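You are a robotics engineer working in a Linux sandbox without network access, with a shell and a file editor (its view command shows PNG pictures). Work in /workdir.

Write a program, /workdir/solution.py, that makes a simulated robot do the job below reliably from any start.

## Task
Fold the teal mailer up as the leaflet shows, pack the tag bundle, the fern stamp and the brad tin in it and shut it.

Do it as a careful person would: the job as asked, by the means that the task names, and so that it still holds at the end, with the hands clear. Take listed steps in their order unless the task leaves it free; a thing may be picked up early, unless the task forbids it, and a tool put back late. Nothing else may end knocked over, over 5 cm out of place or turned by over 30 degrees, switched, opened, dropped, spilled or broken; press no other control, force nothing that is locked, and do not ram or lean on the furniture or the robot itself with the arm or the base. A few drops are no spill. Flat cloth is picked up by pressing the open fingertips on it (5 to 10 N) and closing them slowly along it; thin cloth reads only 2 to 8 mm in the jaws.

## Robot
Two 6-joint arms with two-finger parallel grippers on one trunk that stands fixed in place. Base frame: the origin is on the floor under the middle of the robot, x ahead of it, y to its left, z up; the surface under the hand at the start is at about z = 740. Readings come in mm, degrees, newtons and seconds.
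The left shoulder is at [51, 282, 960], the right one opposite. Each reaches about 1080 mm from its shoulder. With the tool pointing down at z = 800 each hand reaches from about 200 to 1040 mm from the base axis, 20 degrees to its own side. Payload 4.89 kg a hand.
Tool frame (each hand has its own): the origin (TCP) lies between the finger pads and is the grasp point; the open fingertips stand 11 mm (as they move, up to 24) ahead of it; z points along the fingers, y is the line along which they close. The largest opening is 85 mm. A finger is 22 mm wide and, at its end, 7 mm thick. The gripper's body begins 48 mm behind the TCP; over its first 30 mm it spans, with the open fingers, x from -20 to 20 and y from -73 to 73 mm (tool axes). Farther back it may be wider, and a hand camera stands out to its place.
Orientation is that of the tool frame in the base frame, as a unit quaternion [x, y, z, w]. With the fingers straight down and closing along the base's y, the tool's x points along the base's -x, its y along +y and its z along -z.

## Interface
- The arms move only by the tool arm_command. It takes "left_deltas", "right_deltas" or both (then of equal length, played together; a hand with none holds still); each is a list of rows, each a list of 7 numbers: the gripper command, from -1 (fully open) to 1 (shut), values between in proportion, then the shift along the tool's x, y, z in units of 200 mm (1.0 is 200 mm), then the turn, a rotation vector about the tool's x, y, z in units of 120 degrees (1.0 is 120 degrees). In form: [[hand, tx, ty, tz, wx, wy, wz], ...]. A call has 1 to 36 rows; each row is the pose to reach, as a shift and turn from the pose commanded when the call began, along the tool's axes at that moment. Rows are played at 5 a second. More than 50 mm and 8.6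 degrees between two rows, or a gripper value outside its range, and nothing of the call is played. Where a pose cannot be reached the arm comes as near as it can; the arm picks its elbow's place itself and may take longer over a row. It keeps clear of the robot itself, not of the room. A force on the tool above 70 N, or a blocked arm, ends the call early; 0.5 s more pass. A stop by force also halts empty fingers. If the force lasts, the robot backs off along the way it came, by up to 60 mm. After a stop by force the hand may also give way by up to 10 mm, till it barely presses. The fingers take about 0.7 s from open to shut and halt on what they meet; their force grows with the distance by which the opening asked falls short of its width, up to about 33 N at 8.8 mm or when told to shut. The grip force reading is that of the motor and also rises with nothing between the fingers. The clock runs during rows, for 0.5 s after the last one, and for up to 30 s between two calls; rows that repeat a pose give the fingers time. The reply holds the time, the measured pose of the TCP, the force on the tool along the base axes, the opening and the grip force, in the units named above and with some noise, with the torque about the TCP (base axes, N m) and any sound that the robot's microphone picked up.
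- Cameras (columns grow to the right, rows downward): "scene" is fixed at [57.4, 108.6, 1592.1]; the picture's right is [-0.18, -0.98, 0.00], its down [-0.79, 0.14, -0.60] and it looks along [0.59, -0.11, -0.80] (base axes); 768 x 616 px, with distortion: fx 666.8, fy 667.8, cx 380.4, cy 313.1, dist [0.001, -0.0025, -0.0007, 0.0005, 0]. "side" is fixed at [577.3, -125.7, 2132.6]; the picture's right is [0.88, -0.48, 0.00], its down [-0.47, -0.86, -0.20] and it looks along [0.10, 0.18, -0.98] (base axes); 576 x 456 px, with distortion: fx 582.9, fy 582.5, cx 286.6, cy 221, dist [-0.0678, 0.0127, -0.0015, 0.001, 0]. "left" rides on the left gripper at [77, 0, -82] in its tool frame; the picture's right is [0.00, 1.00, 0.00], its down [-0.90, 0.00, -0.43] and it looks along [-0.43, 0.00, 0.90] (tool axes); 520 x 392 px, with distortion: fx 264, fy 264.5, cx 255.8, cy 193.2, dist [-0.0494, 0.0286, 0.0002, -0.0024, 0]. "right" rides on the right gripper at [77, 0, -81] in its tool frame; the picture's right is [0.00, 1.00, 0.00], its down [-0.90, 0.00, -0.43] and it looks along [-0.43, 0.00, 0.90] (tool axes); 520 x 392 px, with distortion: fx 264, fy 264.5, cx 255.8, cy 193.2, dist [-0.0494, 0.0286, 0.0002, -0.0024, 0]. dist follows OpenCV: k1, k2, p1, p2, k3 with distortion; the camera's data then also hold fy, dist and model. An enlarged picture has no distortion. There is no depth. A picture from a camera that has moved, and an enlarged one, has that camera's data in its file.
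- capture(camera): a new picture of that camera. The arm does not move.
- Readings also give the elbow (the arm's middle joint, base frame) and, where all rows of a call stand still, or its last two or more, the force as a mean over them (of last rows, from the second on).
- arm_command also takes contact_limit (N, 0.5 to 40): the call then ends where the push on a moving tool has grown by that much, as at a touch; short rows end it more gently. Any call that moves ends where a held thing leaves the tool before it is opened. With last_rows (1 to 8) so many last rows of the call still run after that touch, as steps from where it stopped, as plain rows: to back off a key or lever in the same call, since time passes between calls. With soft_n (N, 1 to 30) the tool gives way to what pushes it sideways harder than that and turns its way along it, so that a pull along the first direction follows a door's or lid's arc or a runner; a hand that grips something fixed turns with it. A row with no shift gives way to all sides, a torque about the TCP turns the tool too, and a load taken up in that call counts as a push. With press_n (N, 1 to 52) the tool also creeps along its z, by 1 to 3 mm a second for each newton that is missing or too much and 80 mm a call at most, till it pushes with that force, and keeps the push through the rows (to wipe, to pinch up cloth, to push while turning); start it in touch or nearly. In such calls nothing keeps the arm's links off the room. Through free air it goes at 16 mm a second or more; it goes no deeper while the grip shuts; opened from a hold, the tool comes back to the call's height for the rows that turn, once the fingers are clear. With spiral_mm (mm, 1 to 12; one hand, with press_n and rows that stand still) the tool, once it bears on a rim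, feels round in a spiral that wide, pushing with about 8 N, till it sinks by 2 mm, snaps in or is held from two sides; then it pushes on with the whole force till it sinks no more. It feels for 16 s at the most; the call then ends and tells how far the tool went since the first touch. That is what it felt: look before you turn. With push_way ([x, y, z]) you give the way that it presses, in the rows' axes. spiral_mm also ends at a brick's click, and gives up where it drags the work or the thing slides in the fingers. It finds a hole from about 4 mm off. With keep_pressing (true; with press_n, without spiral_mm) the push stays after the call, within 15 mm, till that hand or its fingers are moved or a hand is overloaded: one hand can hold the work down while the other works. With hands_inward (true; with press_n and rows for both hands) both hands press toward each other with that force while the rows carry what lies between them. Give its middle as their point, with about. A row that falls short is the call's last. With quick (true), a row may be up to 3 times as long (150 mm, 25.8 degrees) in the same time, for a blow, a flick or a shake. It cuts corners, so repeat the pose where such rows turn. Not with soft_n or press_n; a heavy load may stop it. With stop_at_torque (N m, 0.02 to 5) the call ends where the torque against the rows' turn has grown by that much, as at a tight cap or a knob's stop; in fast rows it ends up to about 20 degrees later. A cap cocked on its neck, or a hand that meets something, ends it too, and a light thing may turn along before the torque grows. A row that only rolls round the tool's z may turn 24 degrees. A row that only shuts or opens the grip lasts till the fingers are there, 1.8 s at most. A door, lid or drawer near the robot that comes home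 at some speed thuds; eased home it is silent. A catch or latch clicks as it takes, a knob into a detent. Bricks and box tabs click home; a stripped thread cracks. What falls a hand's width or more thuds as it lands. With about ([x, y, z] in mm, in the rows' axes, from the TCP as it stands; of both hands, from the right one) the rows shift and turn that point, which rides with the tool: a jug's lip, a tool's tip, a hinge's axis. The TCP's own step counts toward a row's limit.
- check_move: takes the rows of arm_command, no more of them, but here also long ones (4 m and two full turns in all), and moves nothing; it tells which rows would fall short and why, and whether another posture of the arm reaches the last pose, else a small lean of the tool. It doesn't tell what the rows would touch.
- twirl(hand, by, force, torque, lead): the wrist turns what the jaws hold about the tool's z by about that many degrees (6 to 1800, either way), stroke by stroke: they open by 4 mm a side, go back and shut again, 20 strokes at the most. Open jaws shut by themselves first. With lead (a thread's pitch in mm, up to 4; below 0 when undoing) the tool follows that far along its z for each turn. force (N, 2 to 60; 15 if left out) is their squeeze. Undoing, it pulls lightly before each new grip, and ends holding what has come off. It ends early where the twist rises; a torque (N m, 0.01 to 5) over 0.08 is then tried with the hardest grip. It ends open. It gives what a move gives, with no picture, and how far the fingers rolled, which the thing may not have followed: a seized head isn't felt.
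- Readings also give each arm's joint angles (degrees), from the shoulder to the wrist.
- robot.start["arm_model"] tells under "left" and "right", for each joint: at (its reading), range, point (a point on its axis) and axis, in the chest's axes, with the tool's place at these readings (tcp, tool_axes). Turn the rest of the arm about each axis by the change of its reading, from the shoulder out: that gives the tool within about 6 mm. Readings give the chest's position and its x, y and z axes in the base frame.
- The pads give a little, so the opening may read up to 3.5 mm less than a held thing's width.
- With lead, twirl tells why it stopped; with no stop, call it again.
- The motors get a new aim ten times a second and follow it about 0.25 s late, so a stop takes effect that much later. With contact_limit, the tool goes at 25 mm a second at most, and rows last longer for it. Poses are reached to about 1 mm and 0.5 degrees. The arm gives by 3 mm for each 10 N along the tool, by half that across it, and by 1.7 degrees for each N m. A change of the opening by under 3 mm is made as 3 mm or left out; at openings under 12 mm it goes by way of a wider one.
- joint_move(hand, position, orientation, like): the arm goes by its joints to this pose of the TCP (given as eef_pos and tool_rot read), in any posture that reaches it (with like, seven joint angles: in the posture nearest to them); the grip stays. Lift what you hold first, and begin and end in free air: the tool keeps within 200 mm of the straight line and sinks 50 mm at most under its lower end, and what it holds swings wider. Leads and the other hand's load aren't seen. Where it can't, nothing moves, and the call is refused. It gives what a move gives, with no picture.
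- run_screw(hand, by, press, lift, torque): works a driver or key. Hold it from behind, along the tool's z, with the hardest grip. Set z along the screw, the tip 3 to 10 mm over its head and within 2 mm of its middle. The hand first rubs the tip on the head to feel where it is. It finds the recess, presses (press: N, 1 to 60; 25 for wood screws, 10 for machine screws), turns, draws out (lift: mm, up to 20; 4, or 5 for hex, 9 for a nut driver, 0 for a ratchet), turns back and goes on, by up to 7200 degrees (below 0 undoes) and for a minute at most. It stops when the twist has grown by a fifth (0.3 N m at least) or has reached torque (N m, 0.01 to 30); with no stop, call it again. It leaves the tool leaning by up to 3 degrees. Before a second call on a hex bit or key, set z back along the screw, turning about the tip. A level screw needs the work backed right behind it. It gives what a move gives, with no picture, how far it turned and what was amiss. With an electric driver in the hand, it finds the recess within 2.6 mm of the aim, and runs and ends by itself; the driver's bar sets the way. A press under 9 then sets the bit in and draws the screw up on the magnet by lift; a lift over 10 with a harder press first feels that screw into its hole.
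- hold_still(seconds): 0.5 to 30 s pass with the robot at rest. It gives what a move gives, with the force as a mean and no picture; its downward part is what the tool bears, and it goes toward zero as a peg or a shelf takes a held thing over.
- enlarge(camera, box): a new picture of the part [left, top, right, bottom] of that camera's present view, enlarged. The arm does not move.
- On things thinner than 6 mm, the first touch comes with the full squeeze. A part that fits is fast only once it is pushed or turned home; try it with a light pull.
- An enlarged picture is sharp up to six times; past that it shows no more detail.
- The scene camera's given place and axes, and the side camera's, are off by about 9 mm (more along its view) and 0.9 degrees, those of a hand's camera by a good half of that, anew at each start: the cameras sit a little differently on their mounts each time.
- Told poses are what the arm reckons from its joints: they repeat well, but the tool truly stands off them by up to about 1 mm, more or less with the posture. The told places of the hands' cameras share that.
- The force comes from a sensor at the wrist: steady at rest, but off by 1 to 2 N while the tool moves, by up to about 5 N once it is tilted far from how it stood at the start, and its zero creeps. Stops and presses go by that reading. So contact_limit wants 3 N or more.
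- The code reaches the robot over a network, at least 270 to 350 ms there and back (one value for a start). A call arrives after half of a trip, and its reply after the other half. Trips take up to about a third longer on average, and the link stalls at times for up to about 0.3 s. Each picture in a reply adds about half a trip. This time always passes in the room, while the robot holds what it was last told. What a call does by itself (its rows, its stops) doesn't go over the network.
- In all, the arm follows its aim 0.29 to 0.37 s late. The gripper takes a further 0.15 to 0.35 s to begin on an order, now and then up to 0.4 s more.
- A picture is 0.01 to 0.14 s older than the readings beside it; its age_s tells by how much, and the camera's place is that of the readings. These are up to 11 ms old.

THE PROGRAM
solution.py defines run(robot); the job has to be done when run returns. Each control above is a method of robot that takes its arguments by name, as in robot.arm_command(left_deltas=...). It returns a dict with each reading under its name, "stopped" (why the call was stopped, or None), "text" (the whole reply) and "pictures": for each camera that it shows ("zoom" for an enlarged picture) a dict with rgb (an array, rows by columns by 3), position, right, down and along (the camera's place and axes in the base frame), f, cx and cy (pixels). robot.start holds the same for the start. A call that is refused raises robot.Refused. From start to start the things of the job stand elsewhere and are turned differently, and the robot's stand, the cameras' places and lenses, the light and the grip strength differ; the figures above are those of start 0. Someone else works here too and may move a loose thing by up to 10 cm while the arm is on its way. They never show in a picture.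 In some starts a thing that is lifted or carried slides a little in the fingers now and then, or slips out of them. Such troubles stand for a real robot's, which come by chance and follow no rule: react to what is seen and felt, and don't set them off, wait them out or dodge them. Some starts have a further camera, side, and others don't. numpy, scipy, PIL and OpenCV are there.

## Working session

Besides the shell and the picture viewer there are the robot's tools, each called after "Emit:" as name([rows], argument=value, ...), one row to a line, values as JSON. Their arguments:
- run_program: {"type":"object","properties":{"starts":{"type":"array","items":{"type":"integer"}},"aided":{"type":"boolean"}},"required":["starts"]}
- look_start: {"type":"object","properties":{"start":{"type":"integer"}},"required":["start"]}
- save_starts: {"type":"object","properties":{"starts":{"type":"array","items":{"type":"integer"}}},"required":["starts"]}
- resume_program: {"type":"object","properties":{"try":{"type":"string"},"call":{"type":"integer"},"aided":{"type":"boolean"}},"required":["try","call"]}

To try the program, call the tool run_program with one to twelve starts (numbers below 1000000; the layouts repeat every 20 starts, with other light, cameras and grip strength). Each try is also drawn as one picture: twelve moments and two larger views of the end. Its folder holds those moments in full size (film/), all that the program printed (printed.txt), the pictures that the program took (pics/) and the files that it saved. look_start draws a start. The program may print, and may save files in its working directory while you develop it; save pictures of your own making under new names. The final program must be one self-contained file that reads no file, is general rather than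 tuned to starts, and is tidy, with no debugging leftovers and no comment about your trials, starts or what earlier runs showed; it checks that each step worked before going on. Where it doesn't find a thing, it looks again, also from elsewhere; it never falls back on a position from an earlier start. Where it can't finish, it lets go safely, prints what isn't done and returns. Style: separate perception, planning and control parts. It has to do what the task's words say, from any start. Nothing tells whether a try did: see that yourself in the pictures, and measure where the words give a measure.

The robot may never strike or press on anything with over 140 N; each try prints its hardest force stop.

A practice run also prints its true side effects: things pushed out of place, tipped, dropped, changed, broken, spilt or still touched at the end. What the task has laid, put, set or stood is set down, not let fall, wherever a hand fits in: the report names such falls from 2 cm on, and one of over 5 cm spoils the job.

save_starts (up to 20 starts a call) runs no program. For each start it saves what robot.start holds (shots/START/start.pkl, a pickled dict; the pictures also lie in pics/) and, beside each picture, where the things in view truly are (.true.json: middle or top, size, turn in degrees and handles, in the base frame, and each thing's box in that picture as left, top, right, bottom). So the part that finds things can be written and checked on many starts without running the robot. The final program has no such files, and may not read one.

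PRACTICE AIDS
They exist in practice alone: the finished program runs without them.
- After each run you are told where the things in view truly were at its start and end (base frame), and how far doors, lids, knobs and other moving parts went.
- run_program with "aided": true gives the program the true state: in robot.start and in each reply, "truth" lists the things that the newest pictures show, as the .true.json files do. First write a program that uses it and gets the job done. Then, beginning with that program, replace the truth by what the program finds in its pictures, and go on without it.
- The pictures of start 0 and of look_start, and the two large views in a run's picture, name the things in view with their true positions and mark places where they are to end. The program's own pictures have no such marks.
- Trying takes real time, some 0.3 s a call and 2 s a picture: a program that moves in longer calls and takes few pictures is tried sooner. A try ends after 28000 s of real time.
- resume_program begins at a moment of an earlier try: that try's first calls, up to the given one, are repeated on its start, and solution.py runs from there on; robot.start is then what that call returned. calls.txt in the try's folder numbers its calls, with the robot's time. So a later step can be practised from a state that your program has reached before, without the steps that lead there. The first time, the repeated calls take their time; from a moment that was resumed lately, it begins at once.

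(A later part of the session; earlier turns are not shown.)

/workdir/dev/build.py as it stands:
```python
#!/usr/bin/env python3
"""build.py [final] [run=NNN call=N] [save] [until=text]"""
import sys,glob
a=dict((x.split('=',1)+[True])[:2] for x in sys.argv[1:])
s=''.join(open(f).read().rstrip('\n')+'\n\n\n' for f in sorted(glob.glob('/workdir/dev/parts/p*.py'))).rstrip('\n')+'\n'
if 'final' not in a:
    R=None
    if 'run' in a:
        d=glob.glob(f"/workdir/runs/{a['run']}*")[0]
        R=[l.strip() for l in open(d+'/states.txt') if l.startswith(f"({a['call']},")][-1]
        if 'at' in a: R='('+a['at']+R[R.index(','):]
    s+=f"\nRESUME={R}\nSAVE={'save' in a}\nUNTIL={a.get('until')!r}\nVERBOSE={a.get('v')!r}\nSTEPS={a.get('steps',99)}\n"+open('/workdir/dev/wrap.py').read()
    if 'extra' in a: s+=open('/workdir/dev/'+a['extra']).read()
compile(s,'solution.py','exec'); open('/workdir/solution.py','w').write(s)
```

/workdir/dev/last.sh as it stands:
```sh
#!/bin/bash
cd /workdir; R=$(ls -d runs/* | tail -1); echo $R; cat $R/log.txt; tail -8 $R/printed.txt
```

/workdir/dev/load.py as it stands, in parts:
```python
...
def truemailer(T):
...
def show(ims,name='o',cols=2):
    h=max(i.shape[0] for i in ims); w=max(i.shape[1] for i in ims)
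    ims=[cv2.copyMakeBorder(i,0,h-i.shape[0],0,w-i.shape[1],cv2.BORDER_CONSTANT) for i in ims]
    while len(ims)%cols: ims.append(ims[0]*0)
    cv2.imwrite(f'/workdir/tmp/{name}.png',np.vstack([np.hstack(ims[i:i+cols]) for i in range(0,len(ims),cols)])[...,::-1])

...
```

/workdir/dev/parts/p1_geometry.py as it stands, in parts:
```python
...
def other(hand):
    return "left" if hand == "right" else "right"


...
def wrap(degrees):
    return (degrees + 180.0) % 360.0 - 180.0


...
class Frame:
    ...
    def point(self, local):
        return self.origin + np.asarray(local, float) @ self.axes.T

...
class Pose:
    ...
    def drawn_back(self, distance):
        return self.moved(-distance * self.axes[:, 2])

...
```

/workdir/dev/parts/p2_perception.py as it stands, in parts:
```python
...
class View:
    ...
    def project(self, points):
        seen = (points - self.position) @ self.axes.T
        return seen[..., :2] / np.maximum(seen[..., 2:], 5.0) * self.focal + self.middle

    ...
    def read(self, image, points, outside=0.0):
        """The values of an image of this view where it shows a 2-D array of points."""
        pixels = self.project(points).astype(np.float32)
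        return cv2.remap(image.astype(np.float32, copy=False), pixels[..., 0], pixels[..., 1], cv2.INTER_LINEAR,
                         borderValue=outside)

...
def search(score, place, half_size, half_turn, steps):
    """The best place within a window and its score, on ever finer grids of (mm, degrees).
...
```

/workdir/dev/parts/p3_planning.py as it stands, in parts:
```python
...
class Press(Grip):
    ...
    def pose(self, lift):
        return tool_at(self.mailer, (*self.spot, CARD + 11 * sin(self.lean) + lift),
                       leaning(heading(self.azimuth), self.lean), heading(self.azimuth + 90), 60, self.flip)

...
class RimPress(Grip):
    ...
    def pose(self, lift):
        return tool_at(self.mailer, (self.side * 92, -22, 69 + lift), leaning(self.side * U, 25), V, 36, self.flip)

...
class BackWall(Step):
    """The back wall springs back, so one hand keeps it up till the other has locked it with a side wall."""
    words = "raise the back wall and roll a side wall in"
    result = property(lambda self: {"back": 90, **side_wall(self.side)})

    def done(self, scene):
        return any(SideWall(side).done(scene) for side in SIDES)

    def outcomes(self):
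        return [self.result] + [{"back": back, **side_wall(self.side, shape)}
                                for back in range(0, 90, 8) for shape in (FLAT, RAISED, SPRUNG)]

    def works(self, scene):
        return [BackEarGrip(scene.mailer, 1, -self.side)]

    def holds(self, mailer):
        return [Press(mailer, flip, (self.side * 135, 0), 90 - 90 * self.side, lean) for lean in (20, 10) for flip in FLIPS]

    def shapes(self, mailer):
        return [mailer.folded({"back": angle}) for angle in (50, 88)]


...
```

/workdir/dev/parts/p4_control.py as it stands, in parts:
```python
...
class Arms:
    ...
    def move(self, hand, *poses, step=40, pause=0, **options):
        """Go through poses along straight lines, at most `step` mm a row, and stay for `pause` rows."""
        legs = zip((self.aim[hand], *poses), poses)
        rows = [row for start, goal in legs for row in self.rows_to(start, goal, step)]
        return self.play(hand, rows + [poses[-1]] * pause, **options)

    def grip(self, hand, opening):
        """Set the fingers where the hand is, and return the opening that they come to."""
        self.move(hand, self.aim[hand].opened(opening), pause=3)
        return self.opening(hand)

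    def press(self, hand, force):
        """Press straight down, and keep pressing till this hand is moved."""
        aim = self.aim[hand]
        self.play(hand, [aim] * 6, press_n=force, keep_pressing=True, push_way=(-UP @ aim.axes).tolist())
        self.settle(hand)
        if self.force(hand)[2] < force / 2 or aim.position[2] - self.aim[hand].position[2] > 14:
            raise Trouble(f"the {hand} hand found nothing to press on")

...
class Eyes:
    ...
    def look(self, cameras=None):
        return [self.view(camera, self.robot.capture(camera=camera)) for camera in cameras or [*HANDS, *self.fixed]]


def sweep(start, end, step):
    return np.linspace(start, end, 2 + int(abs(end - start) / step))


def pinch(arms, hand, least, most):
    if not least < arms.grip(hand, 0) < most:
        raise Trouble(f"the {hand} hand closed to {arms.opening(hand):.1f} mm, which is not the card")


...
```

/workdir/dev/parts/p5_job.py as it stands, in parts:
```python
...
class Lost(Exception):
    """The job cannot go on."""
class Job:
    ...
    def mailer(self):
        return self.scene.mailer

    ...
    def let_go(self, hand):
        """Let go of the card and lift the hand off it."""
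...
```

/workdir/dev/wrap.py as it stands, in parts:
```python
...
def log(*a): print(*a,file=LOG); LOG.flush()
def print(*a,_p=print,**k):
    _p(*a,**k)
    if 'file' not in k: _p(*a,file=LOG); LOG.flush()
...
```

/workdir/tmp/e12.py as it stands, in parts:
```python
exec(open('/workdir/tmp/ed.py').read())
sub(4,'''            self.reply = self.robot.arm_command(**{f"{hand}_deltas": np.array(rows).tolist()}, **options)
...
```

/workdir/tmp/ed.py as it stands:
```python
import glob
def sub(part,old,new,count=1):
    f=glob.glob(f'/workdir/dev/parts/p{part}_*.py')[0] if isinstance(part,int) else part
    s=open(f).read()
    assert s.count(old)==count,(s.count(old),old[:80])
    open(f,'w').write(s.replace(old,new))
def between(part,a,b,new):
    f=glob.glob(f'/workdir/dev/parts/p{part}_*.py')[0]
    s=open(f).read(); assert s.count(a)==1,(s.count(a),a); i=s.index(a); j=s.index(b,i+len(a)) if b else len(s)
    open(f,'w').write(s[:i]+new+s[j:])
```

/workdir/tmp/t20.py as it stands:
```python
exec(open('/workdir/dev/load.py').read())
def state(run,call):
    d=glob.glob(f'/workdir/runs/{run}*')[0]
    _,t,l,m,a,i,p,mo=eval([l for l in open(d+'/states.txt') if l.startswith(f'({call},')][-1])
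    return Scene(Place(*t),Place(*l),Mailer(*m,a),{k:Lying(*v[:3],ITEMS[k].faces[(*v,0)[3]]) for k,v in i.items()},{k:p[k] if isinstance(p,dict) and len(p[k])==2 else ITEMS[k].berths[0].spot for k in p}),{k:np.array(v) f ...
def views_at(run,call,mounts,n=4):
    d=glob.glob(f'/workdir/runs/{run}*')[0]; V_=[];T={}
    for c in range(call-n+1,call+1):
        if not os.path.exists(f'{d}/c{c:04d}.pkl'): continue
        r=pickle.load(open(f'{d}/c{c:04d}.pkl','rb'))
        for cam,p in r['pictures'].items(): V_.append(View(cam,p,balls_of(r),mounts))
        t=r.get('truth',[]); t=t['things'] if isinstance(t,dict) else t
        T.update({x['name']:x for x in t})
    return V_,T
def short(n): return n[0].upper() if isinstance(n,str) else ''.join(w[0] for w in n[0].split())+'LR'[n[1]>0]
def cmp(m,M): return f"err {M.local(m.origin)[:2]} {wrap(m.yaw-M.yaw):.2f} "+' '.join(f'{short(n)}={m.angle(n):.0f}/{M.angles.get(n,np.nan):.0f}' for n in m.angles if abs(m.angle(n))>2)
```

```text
truly, parts that move: teal mailer left lid wing turns from 90 (shut) to 0 (open) degrees: 0 at the start, -3.1 to 159.6 on the way, 92.1 at the end; teal mailer left back ear turns from 90 (shut) to 0 (open) degrees: 0 at the start, 0 to 170 on the way, 89.5 at the end; teal mailer right front ear turns from 90 (shut) to 0 (open) degrees: -0 at the start, -36.9 to 146.9 on the way, 89.4 at the end; teal mailer lid turns from 90 (shut) to 0 (open) degrees: -0 at the start, -2.8 to 91.5 on the way, 91.5 at the end; teal mailer back wall turns from 90 (shut) to 0 (open) degrees: -0 at the start, -0 to 91.1 on the way, 91.1 at the end; teal mailer left outer wall turns from 90 (shut) to 0 (open) degrees: -0 at the start, -0 to 90.4 on the way, 89.6 at the end; teal mailer left wall top turns from 90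 (shut) to 0 (open) degrees: -0 at the start, -0.6 to 98.8 on the way, 90.4 at the end; teal mailer tuck flap turns from 90 (shut) to 0 (open) degrees: -0 at the start, -0.9 to 113.9 on the way, 88.1 at the end
trouble with 'pack the tag bundle': no free way for the right hand
trouble with 'pack the tag bundle': no free way for the right hand
DONE

start 70: the program ran to its end; ended at 1726 s after 665 calls; force stops 0; side effects: none; picture: runs/066_start70/film.png
truly, at the start (base frame, mm): teal mailer middle [554.0, 30.0, 741.0], turned -35.0 degrees; tag bundle middle [816.0, -194.0, 748.0], turned 66.0 degrees; teal mailer inside top [557.0, 34.0, 743.0], turned -35.0 degrees; fern stamp middle [866.0, -56.0, 748.0], turned 51.0 degrees; brad tin middle [788.0, 31.0, 748.0], turned 141.0 degrees; teal mailer left back ear middle [515.0, 161.0, 741.0], turned to 0.0 degrees (shut 90.0, open 0.0); teal mailer right inner wall middle [713.0, -83.0, 741.0], turned to -0.0 degrees (shut 90.0, open 0.0); teal mailer left lid wing middle [569.0, 226.0, 741.0], turned to 0.0 degrees (shut 90.0, open 0.0); teal mailer right front ear middle [594.0, -100.0, 741.0], turned to -0.0 degrees (shut 90.0, open 0.0); teal mailer right wall top middle [684.0, -62.0, 741.0], turned to -0.0 degrees (shut 90.0, open 0.0); teal mailer left outer wall middle [455.0, 101.0, 741.0], turned to -0.0 degrees (shut 90.0, open 0.0); teal mailer back wall middle [604.0, 100.0, 741.0], turned to -0.0 degrees (shut 90.0, open 0.0); teal mailer left wall top middle [425.0, 122.0, 741.0], turned to -0.0 degrees (shut 90.0, open 0.0); teal mailer lid middle [652.0, 168.0, 741.0], turned to -0.0 degrees (shut 90.0, open 0.0); teal mailer left inner wall middle [396.0, 143.0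, 741.0], turned to -0.0 degrees (shut 90.0, open 0.0); teal mailer right outer wall middle [654.0, -40.0, 741.0], turned to -0.0 degrees (shut 90.0, open 0.0)
truly, at the end (base frame, mm): teal mailer middle [511.0, 111.0, 741.0], turned -73.0 degrees; teal mailer right wall top middle [535.0, 29.0, 809.0], turned to 86.2 degrees (shut 90.0, open 0.0); teal mailer left wall top middle [486.0, 192.0, 808.0], turned to 91.8 degrees (shut 90.0, open 0.0); teal mailer right lid wing middle [535.0, 38.0, 782.0], turned to 90.9 degrees (shut 90.0, open 0.0); teal mailer left lid wing middle [490.0, 185.0, 782.0], turned to 90.4 degrees (shut 90.0, open 0.0); teal mailer lid middle [511.0, 111.0, 806.0], turned to 91.5 degrees (shut 90.0, open 0.0); teal mailer right outer wall middle [536.0, 26.0, 775.0], turned to 89.6 degrees (shut 90.0, open 0.0); teal mailer right inner wall middle [534.0, 33.0, 776.0], turned to 93.2 degrees (shut 90.0, open 0.0); teal mailer left outer wall middle [485.0, 196.0, 775.0], turned to 89.6 degrees (shut 90.0, open 0.0); teal mailer left inner wall middle [487.0, 189.0, 776.0], turned to 87.6 degrees (shut 90.0, open 0.0); teal mailer left front ear middle [458.0, 184.0, 774.0], turned to 89.4 degrees (shut 90.0, open 0.0); teal mailer front wall middle [461.0, 96.0, 775.0], turned to 89.3 degrees (shut 90.0, open 0.0); teal mailer tuck flap middle [464.0, 97.0, 774.0], turned to 88.1 degrees (shut 90.0, open 0.0); teal mailer back wall middle [559.0, 126.0, 775.0], turned to 91.1 degrees (shut 90.0, open 0.0)
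truly, parts that move: teal mailer left back ear turns from 90 (shut) to 0 (open) degrees: 0 at the start, 0 to 168.1 on the way, 89.5 at the end; teal mailer right inner wall turns from 90 (shut) to 0 (open) degrees: -0 at the start, -0 to 109.9 on the way, 93.2 at the end; teal mailer left lid wing turns from 90 (shut) to 0 (open) degrees: 0 at the start, 0 to 158.9 on the way, 90.4 at the end; teal mailer right front ear turns from 90 (shut) to 0 (open) degrees: -0 at the start, -34.2 to 145.6 on the way, 89.4 at the end; teal mailer right wall top turns from 90 (shut) to 0 (open) degrees: -0 at the start, -0 to 99.5 on the way, 86.2 at the end; teal mailer left outer wall turns from 90 (shut) to 0 (open) degrees: -0 at the start, -0 to 90.4 on the way, 89.6 at the end; teal mailer back wall turns from 90 (shut) to 0 (open) degrees: -0 at the start, -0.2 to 91.1 on the way, 91.1 at the end; teal mailer left wall top turns from 90 (shut) to 0 (open) degrees: -0 at the start, -0.1 to 99.6 on the way, 91.8 at the end
trouble with 'pack the tag bundle': the fingers missed the tag bundle
DONE
```

```bash
cd /workdir; for n in 58 59 64; do echo == $n; grep -A9 -m1 "^raise the back" runs/066_start$n/log.txt | cut -c1-220; done; echo; for d in runs/060_start* runs/066_start*; do echo $d $(grep -A9 -m1 "^raise the back" $d/log.txt | grep -o "^raise.*\]\| B=[0-9/]*\|F=[0-9/]*\|click$\|STOP\|trouble" | sed 's/raise the back wall and roll a side wall in//' | tr '\n' ' '); done
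```

```text
== 58
raise the back wall and roll a side wall in [left slack 28] #210 real=617
   aim moved=0.3 ov=0.95 #217 t=647 err [ 0.6 -0.3] -0.3 
   aim moved=0.6 ov=0.94 #223 t=654 err [-0.3 -0.2] -0.2 
   #240 STOP stopped in row 4 (right hand): the held thing left the tool; the commanded pose is now the measured one
   aim moved=2.9 ov=0.95 #246 t=703 err [-0.   0.4] -0.3 F=90/90 B=89/84 feL=87/88 beL=90/90 feR=87/88 beR=90/89
   aim moved=1.4 ov=0.93 #264 t=734 err [1.  0.5] -0.0 F=90/90 B=89/84 feL=87/88 beL=90/90 feR=87/87 beR=90/89 oR=33/34 tR=4/3 iR=6/7
trouble with 'raise the back wall and roll a side wall in': the side wall's tab did not click home
  inspect ov=0.94 #307 t=828 err [ 0.9 -0. ] -0.1 F=90/90 B=40/40 feL=87/87 beL=90/89 feR=87/88 beR=90/88 oR=52/51 tR=42/51 iR=69/63
slide to [-192.3 -102.3  -39.6] [left slack 30] #307 real=786
   aim moved=0.6 ov=0.95 #313 t=855 err [0.9 0.5] -0.1 
== 59
raise the back wall and roll a side wall in [left slack 28] #215 real=642
   aim moved=0.7 ov=0.96 #223 t=696 err [-0.1 -0.3] -0.0 
   aim moved=0.8 ov=0.95 #229 t=704 err [ 0.1 -0.4] -0.1 
   #246 STOP stopped in row 4 (right hand): the held thing left the tool; the commanded pose is now the measured one
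   aim moved=2.8 ov=0.96 #252 t=755 err [0.5 0. ] 0.2 F=90/89 B=89/76 feL=87/87 beL=92/90 feR=88/88 beR=90/89
   aim moved=3.2 ov=0.95 #270 t=786 err [0.2 0.1] -0.0 F=90/89 B=89/87 feL=87/89 beL=92/91 feR=88/88 beR=90/89 oR=33/34 tR=4/6 iR=6/2
trouble with 'raise the back wall and roll a side wall in': the side wall's tab did not click home
  inspect ov=0.93 #322 t=897 err [-0.2  0.1] -0.1 F=90/90 B=42/42 feL=87/86 beL=92/90 feR=88/88 beR=90/89 oR=51/51 tR=42/54 iR=70/61
slide to [-145.5 -124.6  -43. ] [left slack 30] #322 real=841
   aim moved=0.3 ov=0.94 #328 t=923 err [-0.4  0.2] -0.0 
== 64
raise the back wall and roll a side wall in [left slack 18] #208 real=644
   aim moved=0.8 ov=0.96 #215 t=624 err [0.6 0.2] 0.0 
   aim moved=0.7 ov=0.95 #221 t=631 err [0.4 0.4] 0.1 
   #238 STOP stopped in row 4 (right hand): the held thing left the tool; the commanded pose is now the measured one
   aim moved=2.5 ov=0.96 #244 t=682 err [-0.4  0.5] 0.1 F=90/89 B=89/73 feL=87/86 beL=88/90 feR=87/87 beR=89/89
   aim moved=2.2 ov=0.94 #262 t=714 err [-0.5  0.3] 0.3 F=90/89 B=89/82 feL=87/89 beL=88/91 feR=87/87 beR=89/89 oR=33/34 tR=4/3 iR=6/7
trouble with 'raise the back wall and roll a side wall in': the side wall's tab did not click home
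  inspect ov=0.93 #304 t=803 err [0.8 0.8] -0.2 F=90/89 B=39/39 feL=87/86 beL=88/89 feR=87/87 beR=89/88 oR=53/51 tR=41/49 iR=71/65
raise the back wall and roll a side wall in [left slack 15] #304 real=832
   aim moved=1.1 ov=0.97 #311 t=834 err [ 0.7 -0. ] -0.1 

runs/060_start40 [left slack 28] STOP F=89/89 B=89/90 F=89/89 B=89/90 click F=89/89 B=89/90
runs/060_start41 [left slack 28] STOP F=89/88 B=89/88 F=89/88 B=89/88 click F=89/88 B=89/89
runs/060_start42 [left slack 28] STOP F=91/90 B=89/88 F=91/89 B=89/88 click F=91/89 B=88/88
runs/060_start43 [left slack 20] STOP F=89/88 B=89/87 F=89/87 B=89/87 click F=89/88 B=87/88
runs/060_start44 [left slack 26] STOP F=89/88 B=89/88 F=89/88 B=89/88 click F=89/88 B=88/88
runs/060_start45 [left slack 16] STOP F=90/90 B=89/80 F=90/89 B=89/89 click F=90/89 B=90/90
runs/060_start46 [left slack 28] STOP F=88/88 B=89/88 F=88/88 B=89/88 click F=88/88 B=88/88
runs/060_start47 [left slack 28] STOP F=88/88 B=89/89 F=88/88 B=89/89 click F=88/88 B=89/89
runs/060_start48 [left slack 28] STOP F=90/89 B=89/87 F=90/88 B=89/88 STOP trouble F=90/88 B=43/43 [left slack 12]
runs/060_start49 [left slack 28] STOP F=89/89 B=89/82 F=89/88 B=89/87 click F=89/88 B=88/88
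runs/060_start50 [left slack 22] STOP F=89/89 B=89/88 F=89/89 B=89/88 click F=89/89 B=89/89
runs/060_start51 [left slack 23] STOP F=90/90 B=89/88 F=90/90 B=89/88 click F=90/90 B=88/88
runs/066_start52 [left slack 28] STOP F=89/88 B=89/82 F=89/88 B=89/89 STOP click F=89/88 B=89/89
runs/066_start53 [left slack 28] STOP F=89/88 B=89/79 F=89/88 B=89/89 click F=89/88 B=89/89
runs/066_start54 [left slack 26] STOP F=90/90 B=89/78 F=90/90 B=89/82 click F=90/90 B=88/88
runs/066_start55 [left slack 23] STOP F=91/90 B=89/77 F=91/89 B=89/86 click F=91/89 B=87/87
runs/066_start56 [left slack 28] STOP F=91/90 B=89/79 F=91/90 B=89/89 click F=91/89 B=90/90
runs/066_start57 [left slack 26] STOP F=88/88 B=89/90 F=88/88 B=89/90 STOP STOP click STOP
runs/066_start58 [left slack 28] STOP F=90/90 B=89/84 F=90/90 B=89/84 trouble F=90/90 B=40/40
runs/066_start59 [left slack 28] STOP F=90/89 B=89/76 F=90/89 B=89/87 trouble F=90/90 B=42/42
runs/066_start62 [left slack 28] STOP F=91/90 B=89/81 F=91/90 B=89/84 STOP click F=91/89 B=90/90
runs/066_start64 [left slack 18] STOP F=90/89 B=89/73 F=90/89 B=89/82 trouble F=90/89 B=39/39 [left slack 15]
runs/066_start68 [left slack 28] STOP F=89/88 B=89/88 F=89/88 B=89/88 STOP click F=89/88 B=88/88
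runs/066_start70 [left slack 22] STOP F=89/89 B=89/88 F=89/89 B=89/89 click F=89/89 B=89/89
```

```bash
cd /workdir; cat > tmp/t50.py <<'E'
exec(open('/workdir/tmp/t20.py').read())
for run in sys.argv[1:]:
    L=open(f'/workdir/runs/{run}/log.txt').read(); c0=int(re.search(r'^raise the back.*?#(\d+)',L,re.M).group(1))
    o=[]
    for f in sorted(glob.glob(f'/workdir/runs/{run}/c0*.pkl')):
        c=int(f[-8:-4])
        if not c0+15<c<c0+70: continue
        r=pickle.load(open(f,'rb')); t=r['truth']; t=t['things'] if isinstance(t,dict) else t; T={x['name']:x for x in t}
        if 'teal mailer back wall' in T and (not o or c-o[-1][0]>5): o.append((c,T['teal mailer back wall']['now'],np.round(r['left_contact_force']).tolist(),np.round(r['left_moment'],2).tolist(),r['left_opening'],r['left_grasp_force']))
    print(run,o)
E
python3 tmp/t50.py $(cd runs; ls -d 060_start4[0159] 066_start*); diff <(cat tmp/parts_058/p4*) dev/parts/p4_control.py | head -80
```

```text
060_start40 [(246, 90.0, [-2.0, 2.0, 20.0], [0.27, 0.0, 0.06], 3.2, 22.2), (264, 90.1, [-2.0, 2.0, 21.0], [0.17, 0.08, 0.04], 3.2, 22.5)]
060_start41 [(247, 87.7, [-2.0, 1.0, 19.0], [0.29, -0.05, 0.08], 2.9, 30.9), (265, 88.5, [-2.0, 2.0, 19.0], [0.22, 0.01, 0.05], 2.9, 30.6)]
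060_start45 [(273, 80.7, [1.0, 5.0, 19.0], [-1.05, 0.86, -0.16], 2.9, 27.8), (291, 89.4, [-1.0, 2.0, 20.0], [0.2, -0.1, 0.02], 2.9, 28.0)]
060_start49 [(241, 82.1, [0.0, 0.0, 19.0], [-0.22, 1.43, -0.04], 2.9, 37.5), (259, 86.8, [0.0, 2.0, 19.0], [0.45, -0.35, 0.17], 3.2, 37.5)]
066_start52 [(250, 78.7, [0.0, 4.0, 20.0], [-0.76, 0.83, -0.1], 2.8, 21.8), (268, 88.9, [-2.0, 1.0, 21.0], [0.29, 0.12, 0.04], 2.8, 21.6)]
066_start53 [(363, 79.1, [4.0, 4.0, 19.0], [-0.65, 1.08, -0.09], 2.8, 27.9), (381, 88.9, [-2.0, -1.0, 19.0], [0.16, 0.08, 0.13], 2.8, 27.8)]
066_start54 [(244, 78.3, [-1.0, 3.0, 19.0], [-0.83, 0.75, -0.23], 2.9, 38.8), (262, 82.4, [-5.0, 2.0, 21.0], [0.18, -0.53, -0.05], 2.9, 38.9)]
066_start55 [(243, 77.0, [2.0, 5.0, 19.0], [-1.02, 0.79, -0.11], 2.6, 23.1), (261, 85.8, [-4.0, -1.0, 19.0], [0.02, -0.02, -0.01], 3.3, 23.1)]
066_start56 [(281, 79.0, [2.0, 2.0, 19.0], [-0.34, 1.04, -0.05], 2.7, 28.4), (299, 89.3, [-2.0, 0.0, 19.0], [0.34, -0.15, 0.15], 2.7, 29.2)]
066_start57 [(243, 90.0, [-4.0, 0.0, 20.0], [0.03, -0.56, 0.02], 2.9, 22.4), (261, 90.1, [-4.0, 1.0, 20.0], [0.03, -0.39, 0.02], 2.9, 22.6)]
066_start58 [(243, 83.5, [-3.0, 0.0, 20.0], [-0.13, 0.28, 0.09], 2.8, 16.3), (261, 83.6, [-2.0, 3.0, 20.0], [-0.17, 0.27, 0.06], 2.8, 15.6)]
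066_start59 [(249, 75.9, [2.0, 2.0, 21.0], [-0.3, 0.71, -0.02], 2.9, 19.0), (267, 86.8, [-2.0, -2.0, 19.0], [0.28, -0.07, 0.13], 3.2, 19.5)]
066_start62 [(233, 80.8, [0.0, 2.0, 20.0], [-0.4, 1.25, -0.09], 2.9, 33.8), (251, 84.5, [-5.0, 1.0, 20.0], [0.58, -0.54, 0.19], 3.2, 33.4)]
066_start64 [(241, 73.3, [-0.0, 2.0, 20.0], [0.25, 0.5, -0.02], 2.8, 17.4), (259, 82.5, [-4.0, 0.0, 19.0], [0.21, -0.07, 0.03], 2.8, 17.0)]
066_start68 [(281, 87.7, [-2.0, -0.0, 20.0], [0.16, -0.02, 0.1], 3.2, 22.5), (299, 87.8, [-2.0, 2.0, 20.0], [0.14, 0.06, 0.06], 2.9, 22.0)]
066_start70 [(250, 88.5, [-4.0, -0.0, 21.0], [0.05, -0.39, -0.07], 2.8, 21.0), (268, 88.6, [-3.0, 2.0, 21.0], [0.09, -0.37, -0.08], 2.8, 20.8)]
38c38,41
<             self.reply = self.robot.arm_command(**{f"{hand}_deltas": np.array(rows).tolist()}, **options)
---
>             try:
>                 self.reply = self.robot.arm_command(**{f"{hand}_deltas": np.array(rows).tolist()}, **options)
>             except self.robot.Refused as refusal:
>                 raise Trouble(f"the robot refused a move: {refusal}") from refusal
204,206c207,212
<     arms.move(hand, side.over(83, 16, 0), step=8, pause=3)
<     squeezed = arms.opening(hand)
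<     arms.move(hand, side.over(70, 16, 30), pause=2)
---
>     for _ in range(3):
>         for waypoint in side.FLATTENING:
>             arms.move(hand, side.over(*waypoint), step=5, pause=2)
>         if (squeezed := arms.opening(hand)) < 13:
>             break
>     arms.move(hand, side.over(70, 27, 30), pause=2)
```

```bash
cd /workdir; cat > tmp/t51.py <<'E'
exec(open('/workdir/tmp/t20.py').read())
ims=[]
for run,c0,c in (('066_start64',208,244),('066_start53',330,366)):
    cs=[eval(l)[0] for l in open(f'/workdir/runs/{run}/states.txt')]; c0=max(x for x in cs if x<c)
    sc,mo=state(run,c0); V_,T=views_at(run,c,mo,len(mo)); M=truemailer(T)
    print(run,{k:(v['centre'],v.get('tilt'),v.get('now')) for k,v in T.items() if k in('teal mailer','teal mailer back wall','teal mailer front wall','teal mailer left back ear','teal mailer left front ear')})
    for v in V_[:3]:
        p=v.project(M.point((0,20,50))); h=int(170*v.focal[0]/np.linalg.norm(v.position-M.origin))
        im=cv2.getRectSubPix(np.clip(v.rgb*1.3,0,255).astype(np.uint8),(2*h,2*h),tuple(map(float,np.clip(p,0,(v.width-1,v.height-1))))); ims.append(cv2.resize(im,(420,420),interpolation=cv2.INTER_CUBIC))
show(ims,cols=3)
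E
python3 tmp/t51.py
```

```text
066_start64 {'teal mailer': ([424.0, -164.0, 742.0], 0, None), 'teal mailer left back ear': ([460.0, -78.0, 779.0], None, 89.8), 'teal mailer left front ear': ([391.0, -79.0, 774.0], None, 86.2), 'teal mailer back wall': ([485.0, -162.0, 774.0], None, 73.3), 'teal mailer front wall': ([372.0, -166.0, 775.0], None, 89.1)}
066_start53 {'teal mailer': ([515.0, 210.0, 742.0], 0, None), 'teal mailer left back ear': ([489.0, 298.0, 777.0], None, 90.8), 'teal mailer left front ear': ([438.0, 258.0, 774.0], None, 88.1), 'teal mailer back wall': ([560.0, 247.0, 775.0], None, 79.1), 'teal mailer front wall': ([475.0, 177.0, 775.0], None, 88.3)}
```

View /workdir/tmp/o.png

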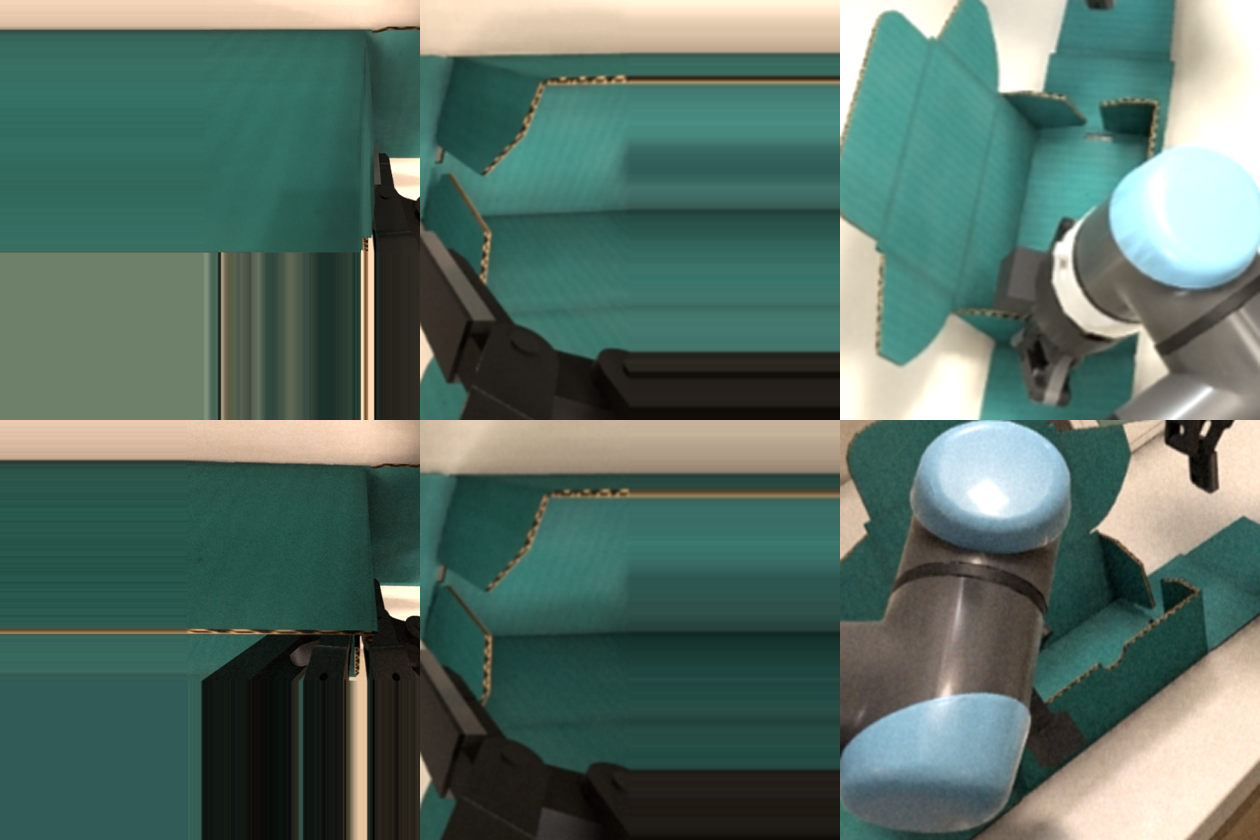

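```bash
cd /workdir; python3 - <<'E'
exec(open('/workdir/tmp/ed.py').read())
sub('/workdir/dev/wrap.py',"""oF{np.array(r[other(x)+'_contact_force'])@m.axes}\"""","""M{np.array(r[x+'_moment'])@m.axes*10} oF{np.array(r[other(x)+'_contact_force'])@m.axes} oM{np.array(r[other(x)+'_moment'])@m.axes*10}\"""")
E
cat > dev/x6.py <<'E'

def raise_back_wall(arms, hand, ear):
    angle = ear.mailer.angle("back")
    for stroke, (*_, end, rest) in enumerate(ear.STROKES):
        arms.move(hand, ear.pose(stroke, angle, 35).drawn_back(12), ear.pose(stroke, angle, 35), step=25)
        pinch(arms, hand, 1, 6)
        if rest:
            arms.move(hand, *(ear.pose(stroke, a, 0) for a in sweep(angle, end, 5)))
            arms.move(hand, *(ear.pose(stroke, a, 0) for a in sweep(end, rest, 6)))
            arms.grip(hand, 35)
            arms.move(hand, arms.aim[hand].drawn_back(12))
            angle = rest
        else:
            for a in sweep(angle, end, 5):
                log('a',a); arms.move(hand, ear.pose(stroke, a, 0))
    arms.press(hand, 20)
    arms.robot.job.let_go(other(hand))
    arms.robot.job.eyes.look()
    for c in ('scene','side'):
        if c in arms.robot.job.eyes.fixed:
            v=arms.robot.job.eyes.look([c])[0]; p=v.project(ear.mailer.point((ear.side*85,0,50))); h=110*v.focal[0]/np.linalg.norm(v.position-ear.mailer.origin)
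            arms.robot.enlarge(camera=c,box=[int(x) for x in (p[0]-h,p[1]-h,p[0]+h,p[1]+h)])
    raise Lost('x')
E
python3 dev/build.py save run=066_start64 call=208 v=wall extra=x6.py
```

```text
(no output)
```

Emit:
resume_program(try="066_start64", call=208, aided=true)

```text
start 64: the program ran to its end; ended at 688 s after 51 calls; force stops 0; side effects: swap box left back ear is still touched; swap box left front ear is still touched; picture: runs/067_start64/film.png
truly, at the start (base frame, mm): teal mailer middle [337.0, -216.0, 741.0], turned -63.0 degrees; tag bundle middle [404.0, -516.0, 748.0], turned -95.0 degrees; teal mailer inside top [340.0, -215.0, 743.0], turned -63.0 degrees; fern stamp middle [359.0, -612.0, 748.0], turned -32.0 degrees; brad tin middle [308.0, -544.0, 748.0], turned -75.0 degrees; teal mailer left lid wing middle [441.0, -50.0, 741.0], turned to 0.0 degrees (shut 90.0, open 0.0); teal mailer lid middle [487.0, -141.0, 741.0], turned to -0.0 degrees (shut 90.0, open 0.0); teal mailer tuck flap middle [558.0, -105.0, 741.0], turned to -0.0 degrees (shut 90.0, open 0.0); teal mailer back wall middle [413.0, -178.0, 741.0], turned to -0.0 degrees (shut 90.0, open 0.0); teal mailer right inner wall middle [424.0, -391.0, 741.0], turned to -0.0 degrees (shut 90.0, open 0.0); teal mailer left back ear middle [363.0, -83.0, 741.0], turned to 0.0 degrees (shut 90.0, open 0.0); teal mailer right front ear middle [310.0, -350.0, 741.0], turned to -0.0 degrees (shut 90.0, open 0.0); teal mailer right wall top middle [408.0, -358.0, 741.0], turned to -0.0 degrees (shut 90.0, open 0.0); teal mailer right lid wing middle [532.0, -232.0, 741.0], turned to 0.0 degrees (shut 90.0, open 0.0); teal mailer right outer wall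 middle [391.0, -326.0, 741.0], turned to -0.0 degrees (shut 90.0, open 0.0); teal mailer right back ear middle [459.0, -275.0, 741.0], turned to 0.0 degrees (shut 90.0, open 0.0)
truly, at the end (base frame, mm): teal mailer middle [423.0, -164.0, 741.0], turned -87.0 degrees; tag bundle middle [404.0, -516.0, 748.0], turned -95.0 degrees; teal mailer inside top [427.0, -164.0, 743.0], turned -87.0 degrees; fern stamp middle [359.0, -612.0, 748.0], turned -32.0 degrees; brad tin middle [308.0, -544.0, 748.0], turned -75.0 degrees; teal mailer left back ear middle [458.0, -77.0, 779.0], turned to 89.9 degrees (shut 90.0, open 0.0); teal mailer left front ear middle [390.0, -79.0, 774.0], turned to 86.4 degrees (shut 90.0, open 0.0); teal mailer left outer wall middle [418.0, -42.0, 742.0], turned to 0.1 degrees (shut 90.0, open 0.0); teal mailer left wall top middle [416.0, -5.0, 742.0], turned to -0.1 degrees (shut 90.0, open 0.0); teal mailer right lid wing middle [513.0, -262.0, 853.0], turned to 0.1 degrees (shut 90.0, open 0.0); teal mailer back wall middle [484.0, -161.0, 774.0], turned to 73.4 degrees (shut 90.0, open 0.0); teal mailer right front ear middle [398.0, -251.0, 774.0], turned to 86.9 degrees (shut 90.0, open 0.0); teal mailer right back ear middle [466.0, -247.0, 779.0], turned to 89.1 degrees (shut 90.0, open 0.0); teal mailer left lid wing middle [504.0, -59.0, 853.0], turned to 0.1 degrees (shut 90.0, open 0.0); teal mailer front wall middle [371.0, -166.0, 775.0], turned to 89.2 degrees (shut 90.0, open 0.0); teal mailer right wall top middle [430.0, -323.0, 742.0], turned to 1.3 degrees (shut 90.0, open 0.0)
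truly, parts that move: teal mailer left lid wing turns from 90 (shut) to 0 (open) degrees: 0 at the start, 0 to 0.1 on the way, 0.1 at the end; teal mailer lid turns from 90 (shut) to 0 (open) degrees: -0 at the start, -0 to -0 on the way, 0 at the end; teal mailer tuck flap turns from 90 (shut) to 0 (open) degrees: -0 at the start, -0 to -0 on the way, -0 at the end; teal mailer back wall turns from 90 (shut) to 0 (open) degrees: -0 at the start, -0 to 73.4 on the way, 73.4 at the end; teal mailer right inner wall turns from 90 (shut) to 0 (open) degrees: -0 at the start, -0 to -0 on the way, -0 at the end; teal mailer left back ear turns from 90 (shut) to 0 (open) degrees: 0 at the start, 0 to 168.3 on the way, 89.9 at the end; teal mailer right front ear turns from 90 (shut) to 0 (open) degrees: -0 at the start, -36 to 145.5 on the way, 86.9 at the end; teal mailer right wall top turns from 90 (shut) to 0 (open) degrees: -0 at the start, -0 to 1.3 on the way, 1.3 at the end
ENDED Lost('x')
```

```bash
cd /workdir; dev/last.sh | sed -n '/\.22[2-9]\|\.2[3-5][0-9]/p' | cut -c1-200; ls runs/067_start64/pics | tail -4
```

```text
      .222 l [-85.4  79.6  13.9] o34.7 F[-0.2 -0.4  0.1] M[ 0.4 -0.7  0.4] oF[-8.2 -4.1 28.3] oM[-0.2 -2.2 -0.3] box[ 0.  -0.3]-0.1 
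      .223 l [-84.4  78.9  13.2] o3.2 F[ 2.5 -1.7  0.4] M[ 1.6 -2.1  0.4] oF[-8.3 -4.  28.5] oM[-0.3 -2.5 -0.4] box[ 0.  -0.3]-0.1 
      .224 l [-84.9  59.8  31.5] o2.8 F[ 1.5  2.8 -1.3] M[-1.7  1.  -1.3] oF[-6.7 -4.3 28.3] oM[-0.1 -2.4  2.3] box[-0.2 -1.6]0.3 B=45.4
      .225 l [-84.9  72.2  22.5] o3.2 F[ 1.3 -2.3 -0.2] M[ 0.4 -0.9  0.4] oF[-3.7 -4.6 28.5] oM[-1.4 -3.5 -1.5] box[ 0.2 -2.1]0.5 B=13.4
      .226 l [-85.5  73.1  23.7] o34.7 F[-0.3 -0.8  0.3] M[ 1.1 -0.4  0. ] oF[-3.1 -3.8 28.2] oM[-1.8 -2.9 -1.3] box[ 0.2 -2.1]0.5 
      .227 l [-85.8  73.8  35.3] o34.7 F[-0.1 -0.5  0. ] M[ 0.6 -0.2  0. ] oF[-3.  -3.7 28. ] oM[-1.8 -2.7 -1.6] box[ 0.2 -2.1]0.5 
      .228 l [-85.6  59.9  24.9] o34.7 F[-0.8 -1.6  0.6] M[ 2.3 -1.4  0.9] oF[-3.5 -4.2 28.5] oM[-1.6 -3.3 -1.1] box[ 0.2 -2.1]0.5 
      .229 l [-85.2  59.6  24.2] o3.2 F[ 0.6 -1.6  0.3] M[ 2.  -2.4  2.1] oF[-3.3 -4.  28.2] oM[-1.5 -3.1 -1.3] box[ 0.2 -2.1]0.5 beL=89.7
      .230 l [-84.8  39.2  25.1] o3.2 F[0.6 2.1 5.8] M[0.5 0.8 0.1] oF[-3.5 -3.9 28.2] oM[-1.4 -3.3 -1.1] box[ 0.2 -2.1]0.5 B=62.3
      .231 l [-85.2  55.5  25.1] o3.2 F[-1.4  0.6  0.2] M[ 2.9 -1.5  2.3] oF[-3.1 -4.9 28.3] oM[-1.4 -3.2  0.8] box[ 0.3 -2.9]0.8 B=19.6
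      .232 l [-85.8  55.6  25.4] o34.7 F[-0.7 -1.2  0.6] M[ 1.9 -1.2  0.5] oF[-2.7 -4.6 28.3] oM[-0.9 -3.4  0.7] box[ 0.4 -2.7]0.8 beL=88.7
      .233 l [-85.3  59.   37.5] o34.7 F[-0.4 -0.7  0.2] M[ 0.9 -0.8  0.2] oF[-2.6 -4.4 28.1] oM[-1.4 -3.4  0.4] box[ 0.4 -2.7]0.8 
      .234 l [-85.2  43.4  28.7] o34.7 F[-0.7 -1.1  1. ] M[ 1.9 -1.5  0.9] oF[-2.6 -4.5 27.9] oM[-1.3 -2.9  0.5] box[ 0.4 -2.7]0.8 
      .235 l [-85.2  42.6  27.9] o3.2 F[-0.4 -1.1  1.1] M[ 1.9 -2.1  2.1] oF[-2.7 -4.5 28.1] oM[-1.  -3.5  0.4] box[ 0.4 -2.7]0.8 beL=89.8
      .236 l [-85.2  42.6  27.9] o3.2 F[-0.3 -0.8  1.3] M[ 1.9 -1.9  1.9] oF[-2.8 -4.6 28.2] oM[-0.9 -3.4  0.1] box[ 0.4 -2.7]0.8 
      .237 l [-85.1  40.5  27.5] o3.2 F[-0.  -1.4  3.1] M[ 1.1 -1.1  1.4] oF[-2.3 -4.5 28.5] oM[-1.  -2.9  0.1] box[ 0.4 -2.7]0.8 B=24.1
      .238 l [-85.3  38.7  26.8] o3.2 F[ 0.4 -0.7  3.1] M[-0.1 -0.5  0.9] oF[-2.5 -4.4 28.3] oM[-1.5 -3.3  0.3] box[ 0.4 -2.7]0.8 B=28.7
      .239 l [-84.9  36.7  26.1] o3.2 F[-0.4 -2.1  4.1] M[-1.3 -1.7  1.2] oF[-2.2 -4.3 27.9] oM[-1.2 -2.7 -0.1] box[ 0.4 -2.7]0.8 B=33.0
      .240 l [-85.2  35.   25.4] o3.2 F[-1.  -1.6  3.1] M[-1.8 -0.6  1.2] oF[-2.3 -4.2 27.9] oM[-1.1 -3.  -0.3] box[ 0.4 -2.7]0.8 B=37.5
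      .241 l [-84.9  33.2  24.4] o3.2 F[-0.2 -0.9  5.5] M[-0.7 -0.8  0.6] oF[-2.6 -4.4 28.1] oM[-0.9 -3.  -0.4] box[ 0.4 -2.5]0.8 B=42.0
      .242 l [-84.8  31.5  23.4] o3.2 F[-0.4 -2.   5. ] M[-2.  -0.6  0.5] oF[-2.3 -4.3 28.1] oM[-1.1 -3.1 -0.7] box[ 0.4 -2.5]0.8 B=46.5
      .243 l [-84.9  30.3  22. ] o3.2 F[ 0.6 -1.1  6.8] M[-1.3  0.   0.3] oF[-2.2 -4.3 28.1] oM[-1.  -3.2 -0.6] box[ 0.4 -2.5]0.8 B=51.1
      .244 l [-84.6  28.8  20.5] o3.2 F[ 0.1 -1.1  5.8] M[-0.9  0.3  0.5] oF[-2.4 -4.3 28.1] oM[-0.7 -3.6 -0.9] box[ 0.4 -2.3]0.8 B=55.6
      .245 l [-84.5  27.6  19.2] o3.2 F[-0.2  0.6  6.9] M[-1.5  0.3  0.4] oF[-2.1 -3.8 28. ] oM[-1.2 -3.3 -1.3] box[ 0.4 -2.3]0.8 B=60.4
      .246 l [-84.5  26.2  17.4] o3.2 F[-0.2 -0.4  8.2] M[-0.7  0.8  0.1] oF[-2.1 -3.8 27.5] oM[-1.1 -2.8 -1.3] box[ 0.4 -2.3]0.8 B=64.9
      .247 l [-84.6  25.5  15.6] o2.8 F[ 2.2 -1.9  8.5] M[-0.9  0.3 -0.5] oF[-2.2 -4.  27.7] oM[-0.9 -2.8 -1.5] box[ 0.4 -2.1]0.8 B=69.3
      .248 l [-84.6  24.6  14. ] o2.8 F[ 0.1 -1.8  9. ] M[-2.9  0.8 -0.1] oF[-2.1 -4.  28. ] oM[-1.1 -3.2 -1.3] box[ 0.4 -2.1]0.8 B=73.3
      .249 l [-84.6  24.6  14. ] o3.2 F[-2.2 -3.8 19.9] M[-3.9  1.2  0. ] oF[-1.9 -3.6 27.4] oM[-1.1 -3.  -1.3] box[ 0.4 -2.1]0.8 
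      .250 r [136.1  -1.1  43.5] o60.0 F[-2.1 -1.6 -0.9] M[ 2.  -1.8 -0.9] oF[-2.9 -4.3 20. ] oM[-3.6  1.   0.1] box[ 0.4 -2.1]0.8 
      .251 r [135.5  -0.4  94.6] o60.0 F[-1.7 -1.7 -0.4] M[ 2.1 -1.7 -0.6] oF[-2.  -4.  20.2] oM[-3.8  1.6  0.5] box[ 1.  -2.5]1.0 
      .257  box[ 1.  -2.5]0.7 
      .259  box[ 1.  -2.5]0.7 
295_side.json
295_side.png
296_zoom.json
296_zoom.png
```

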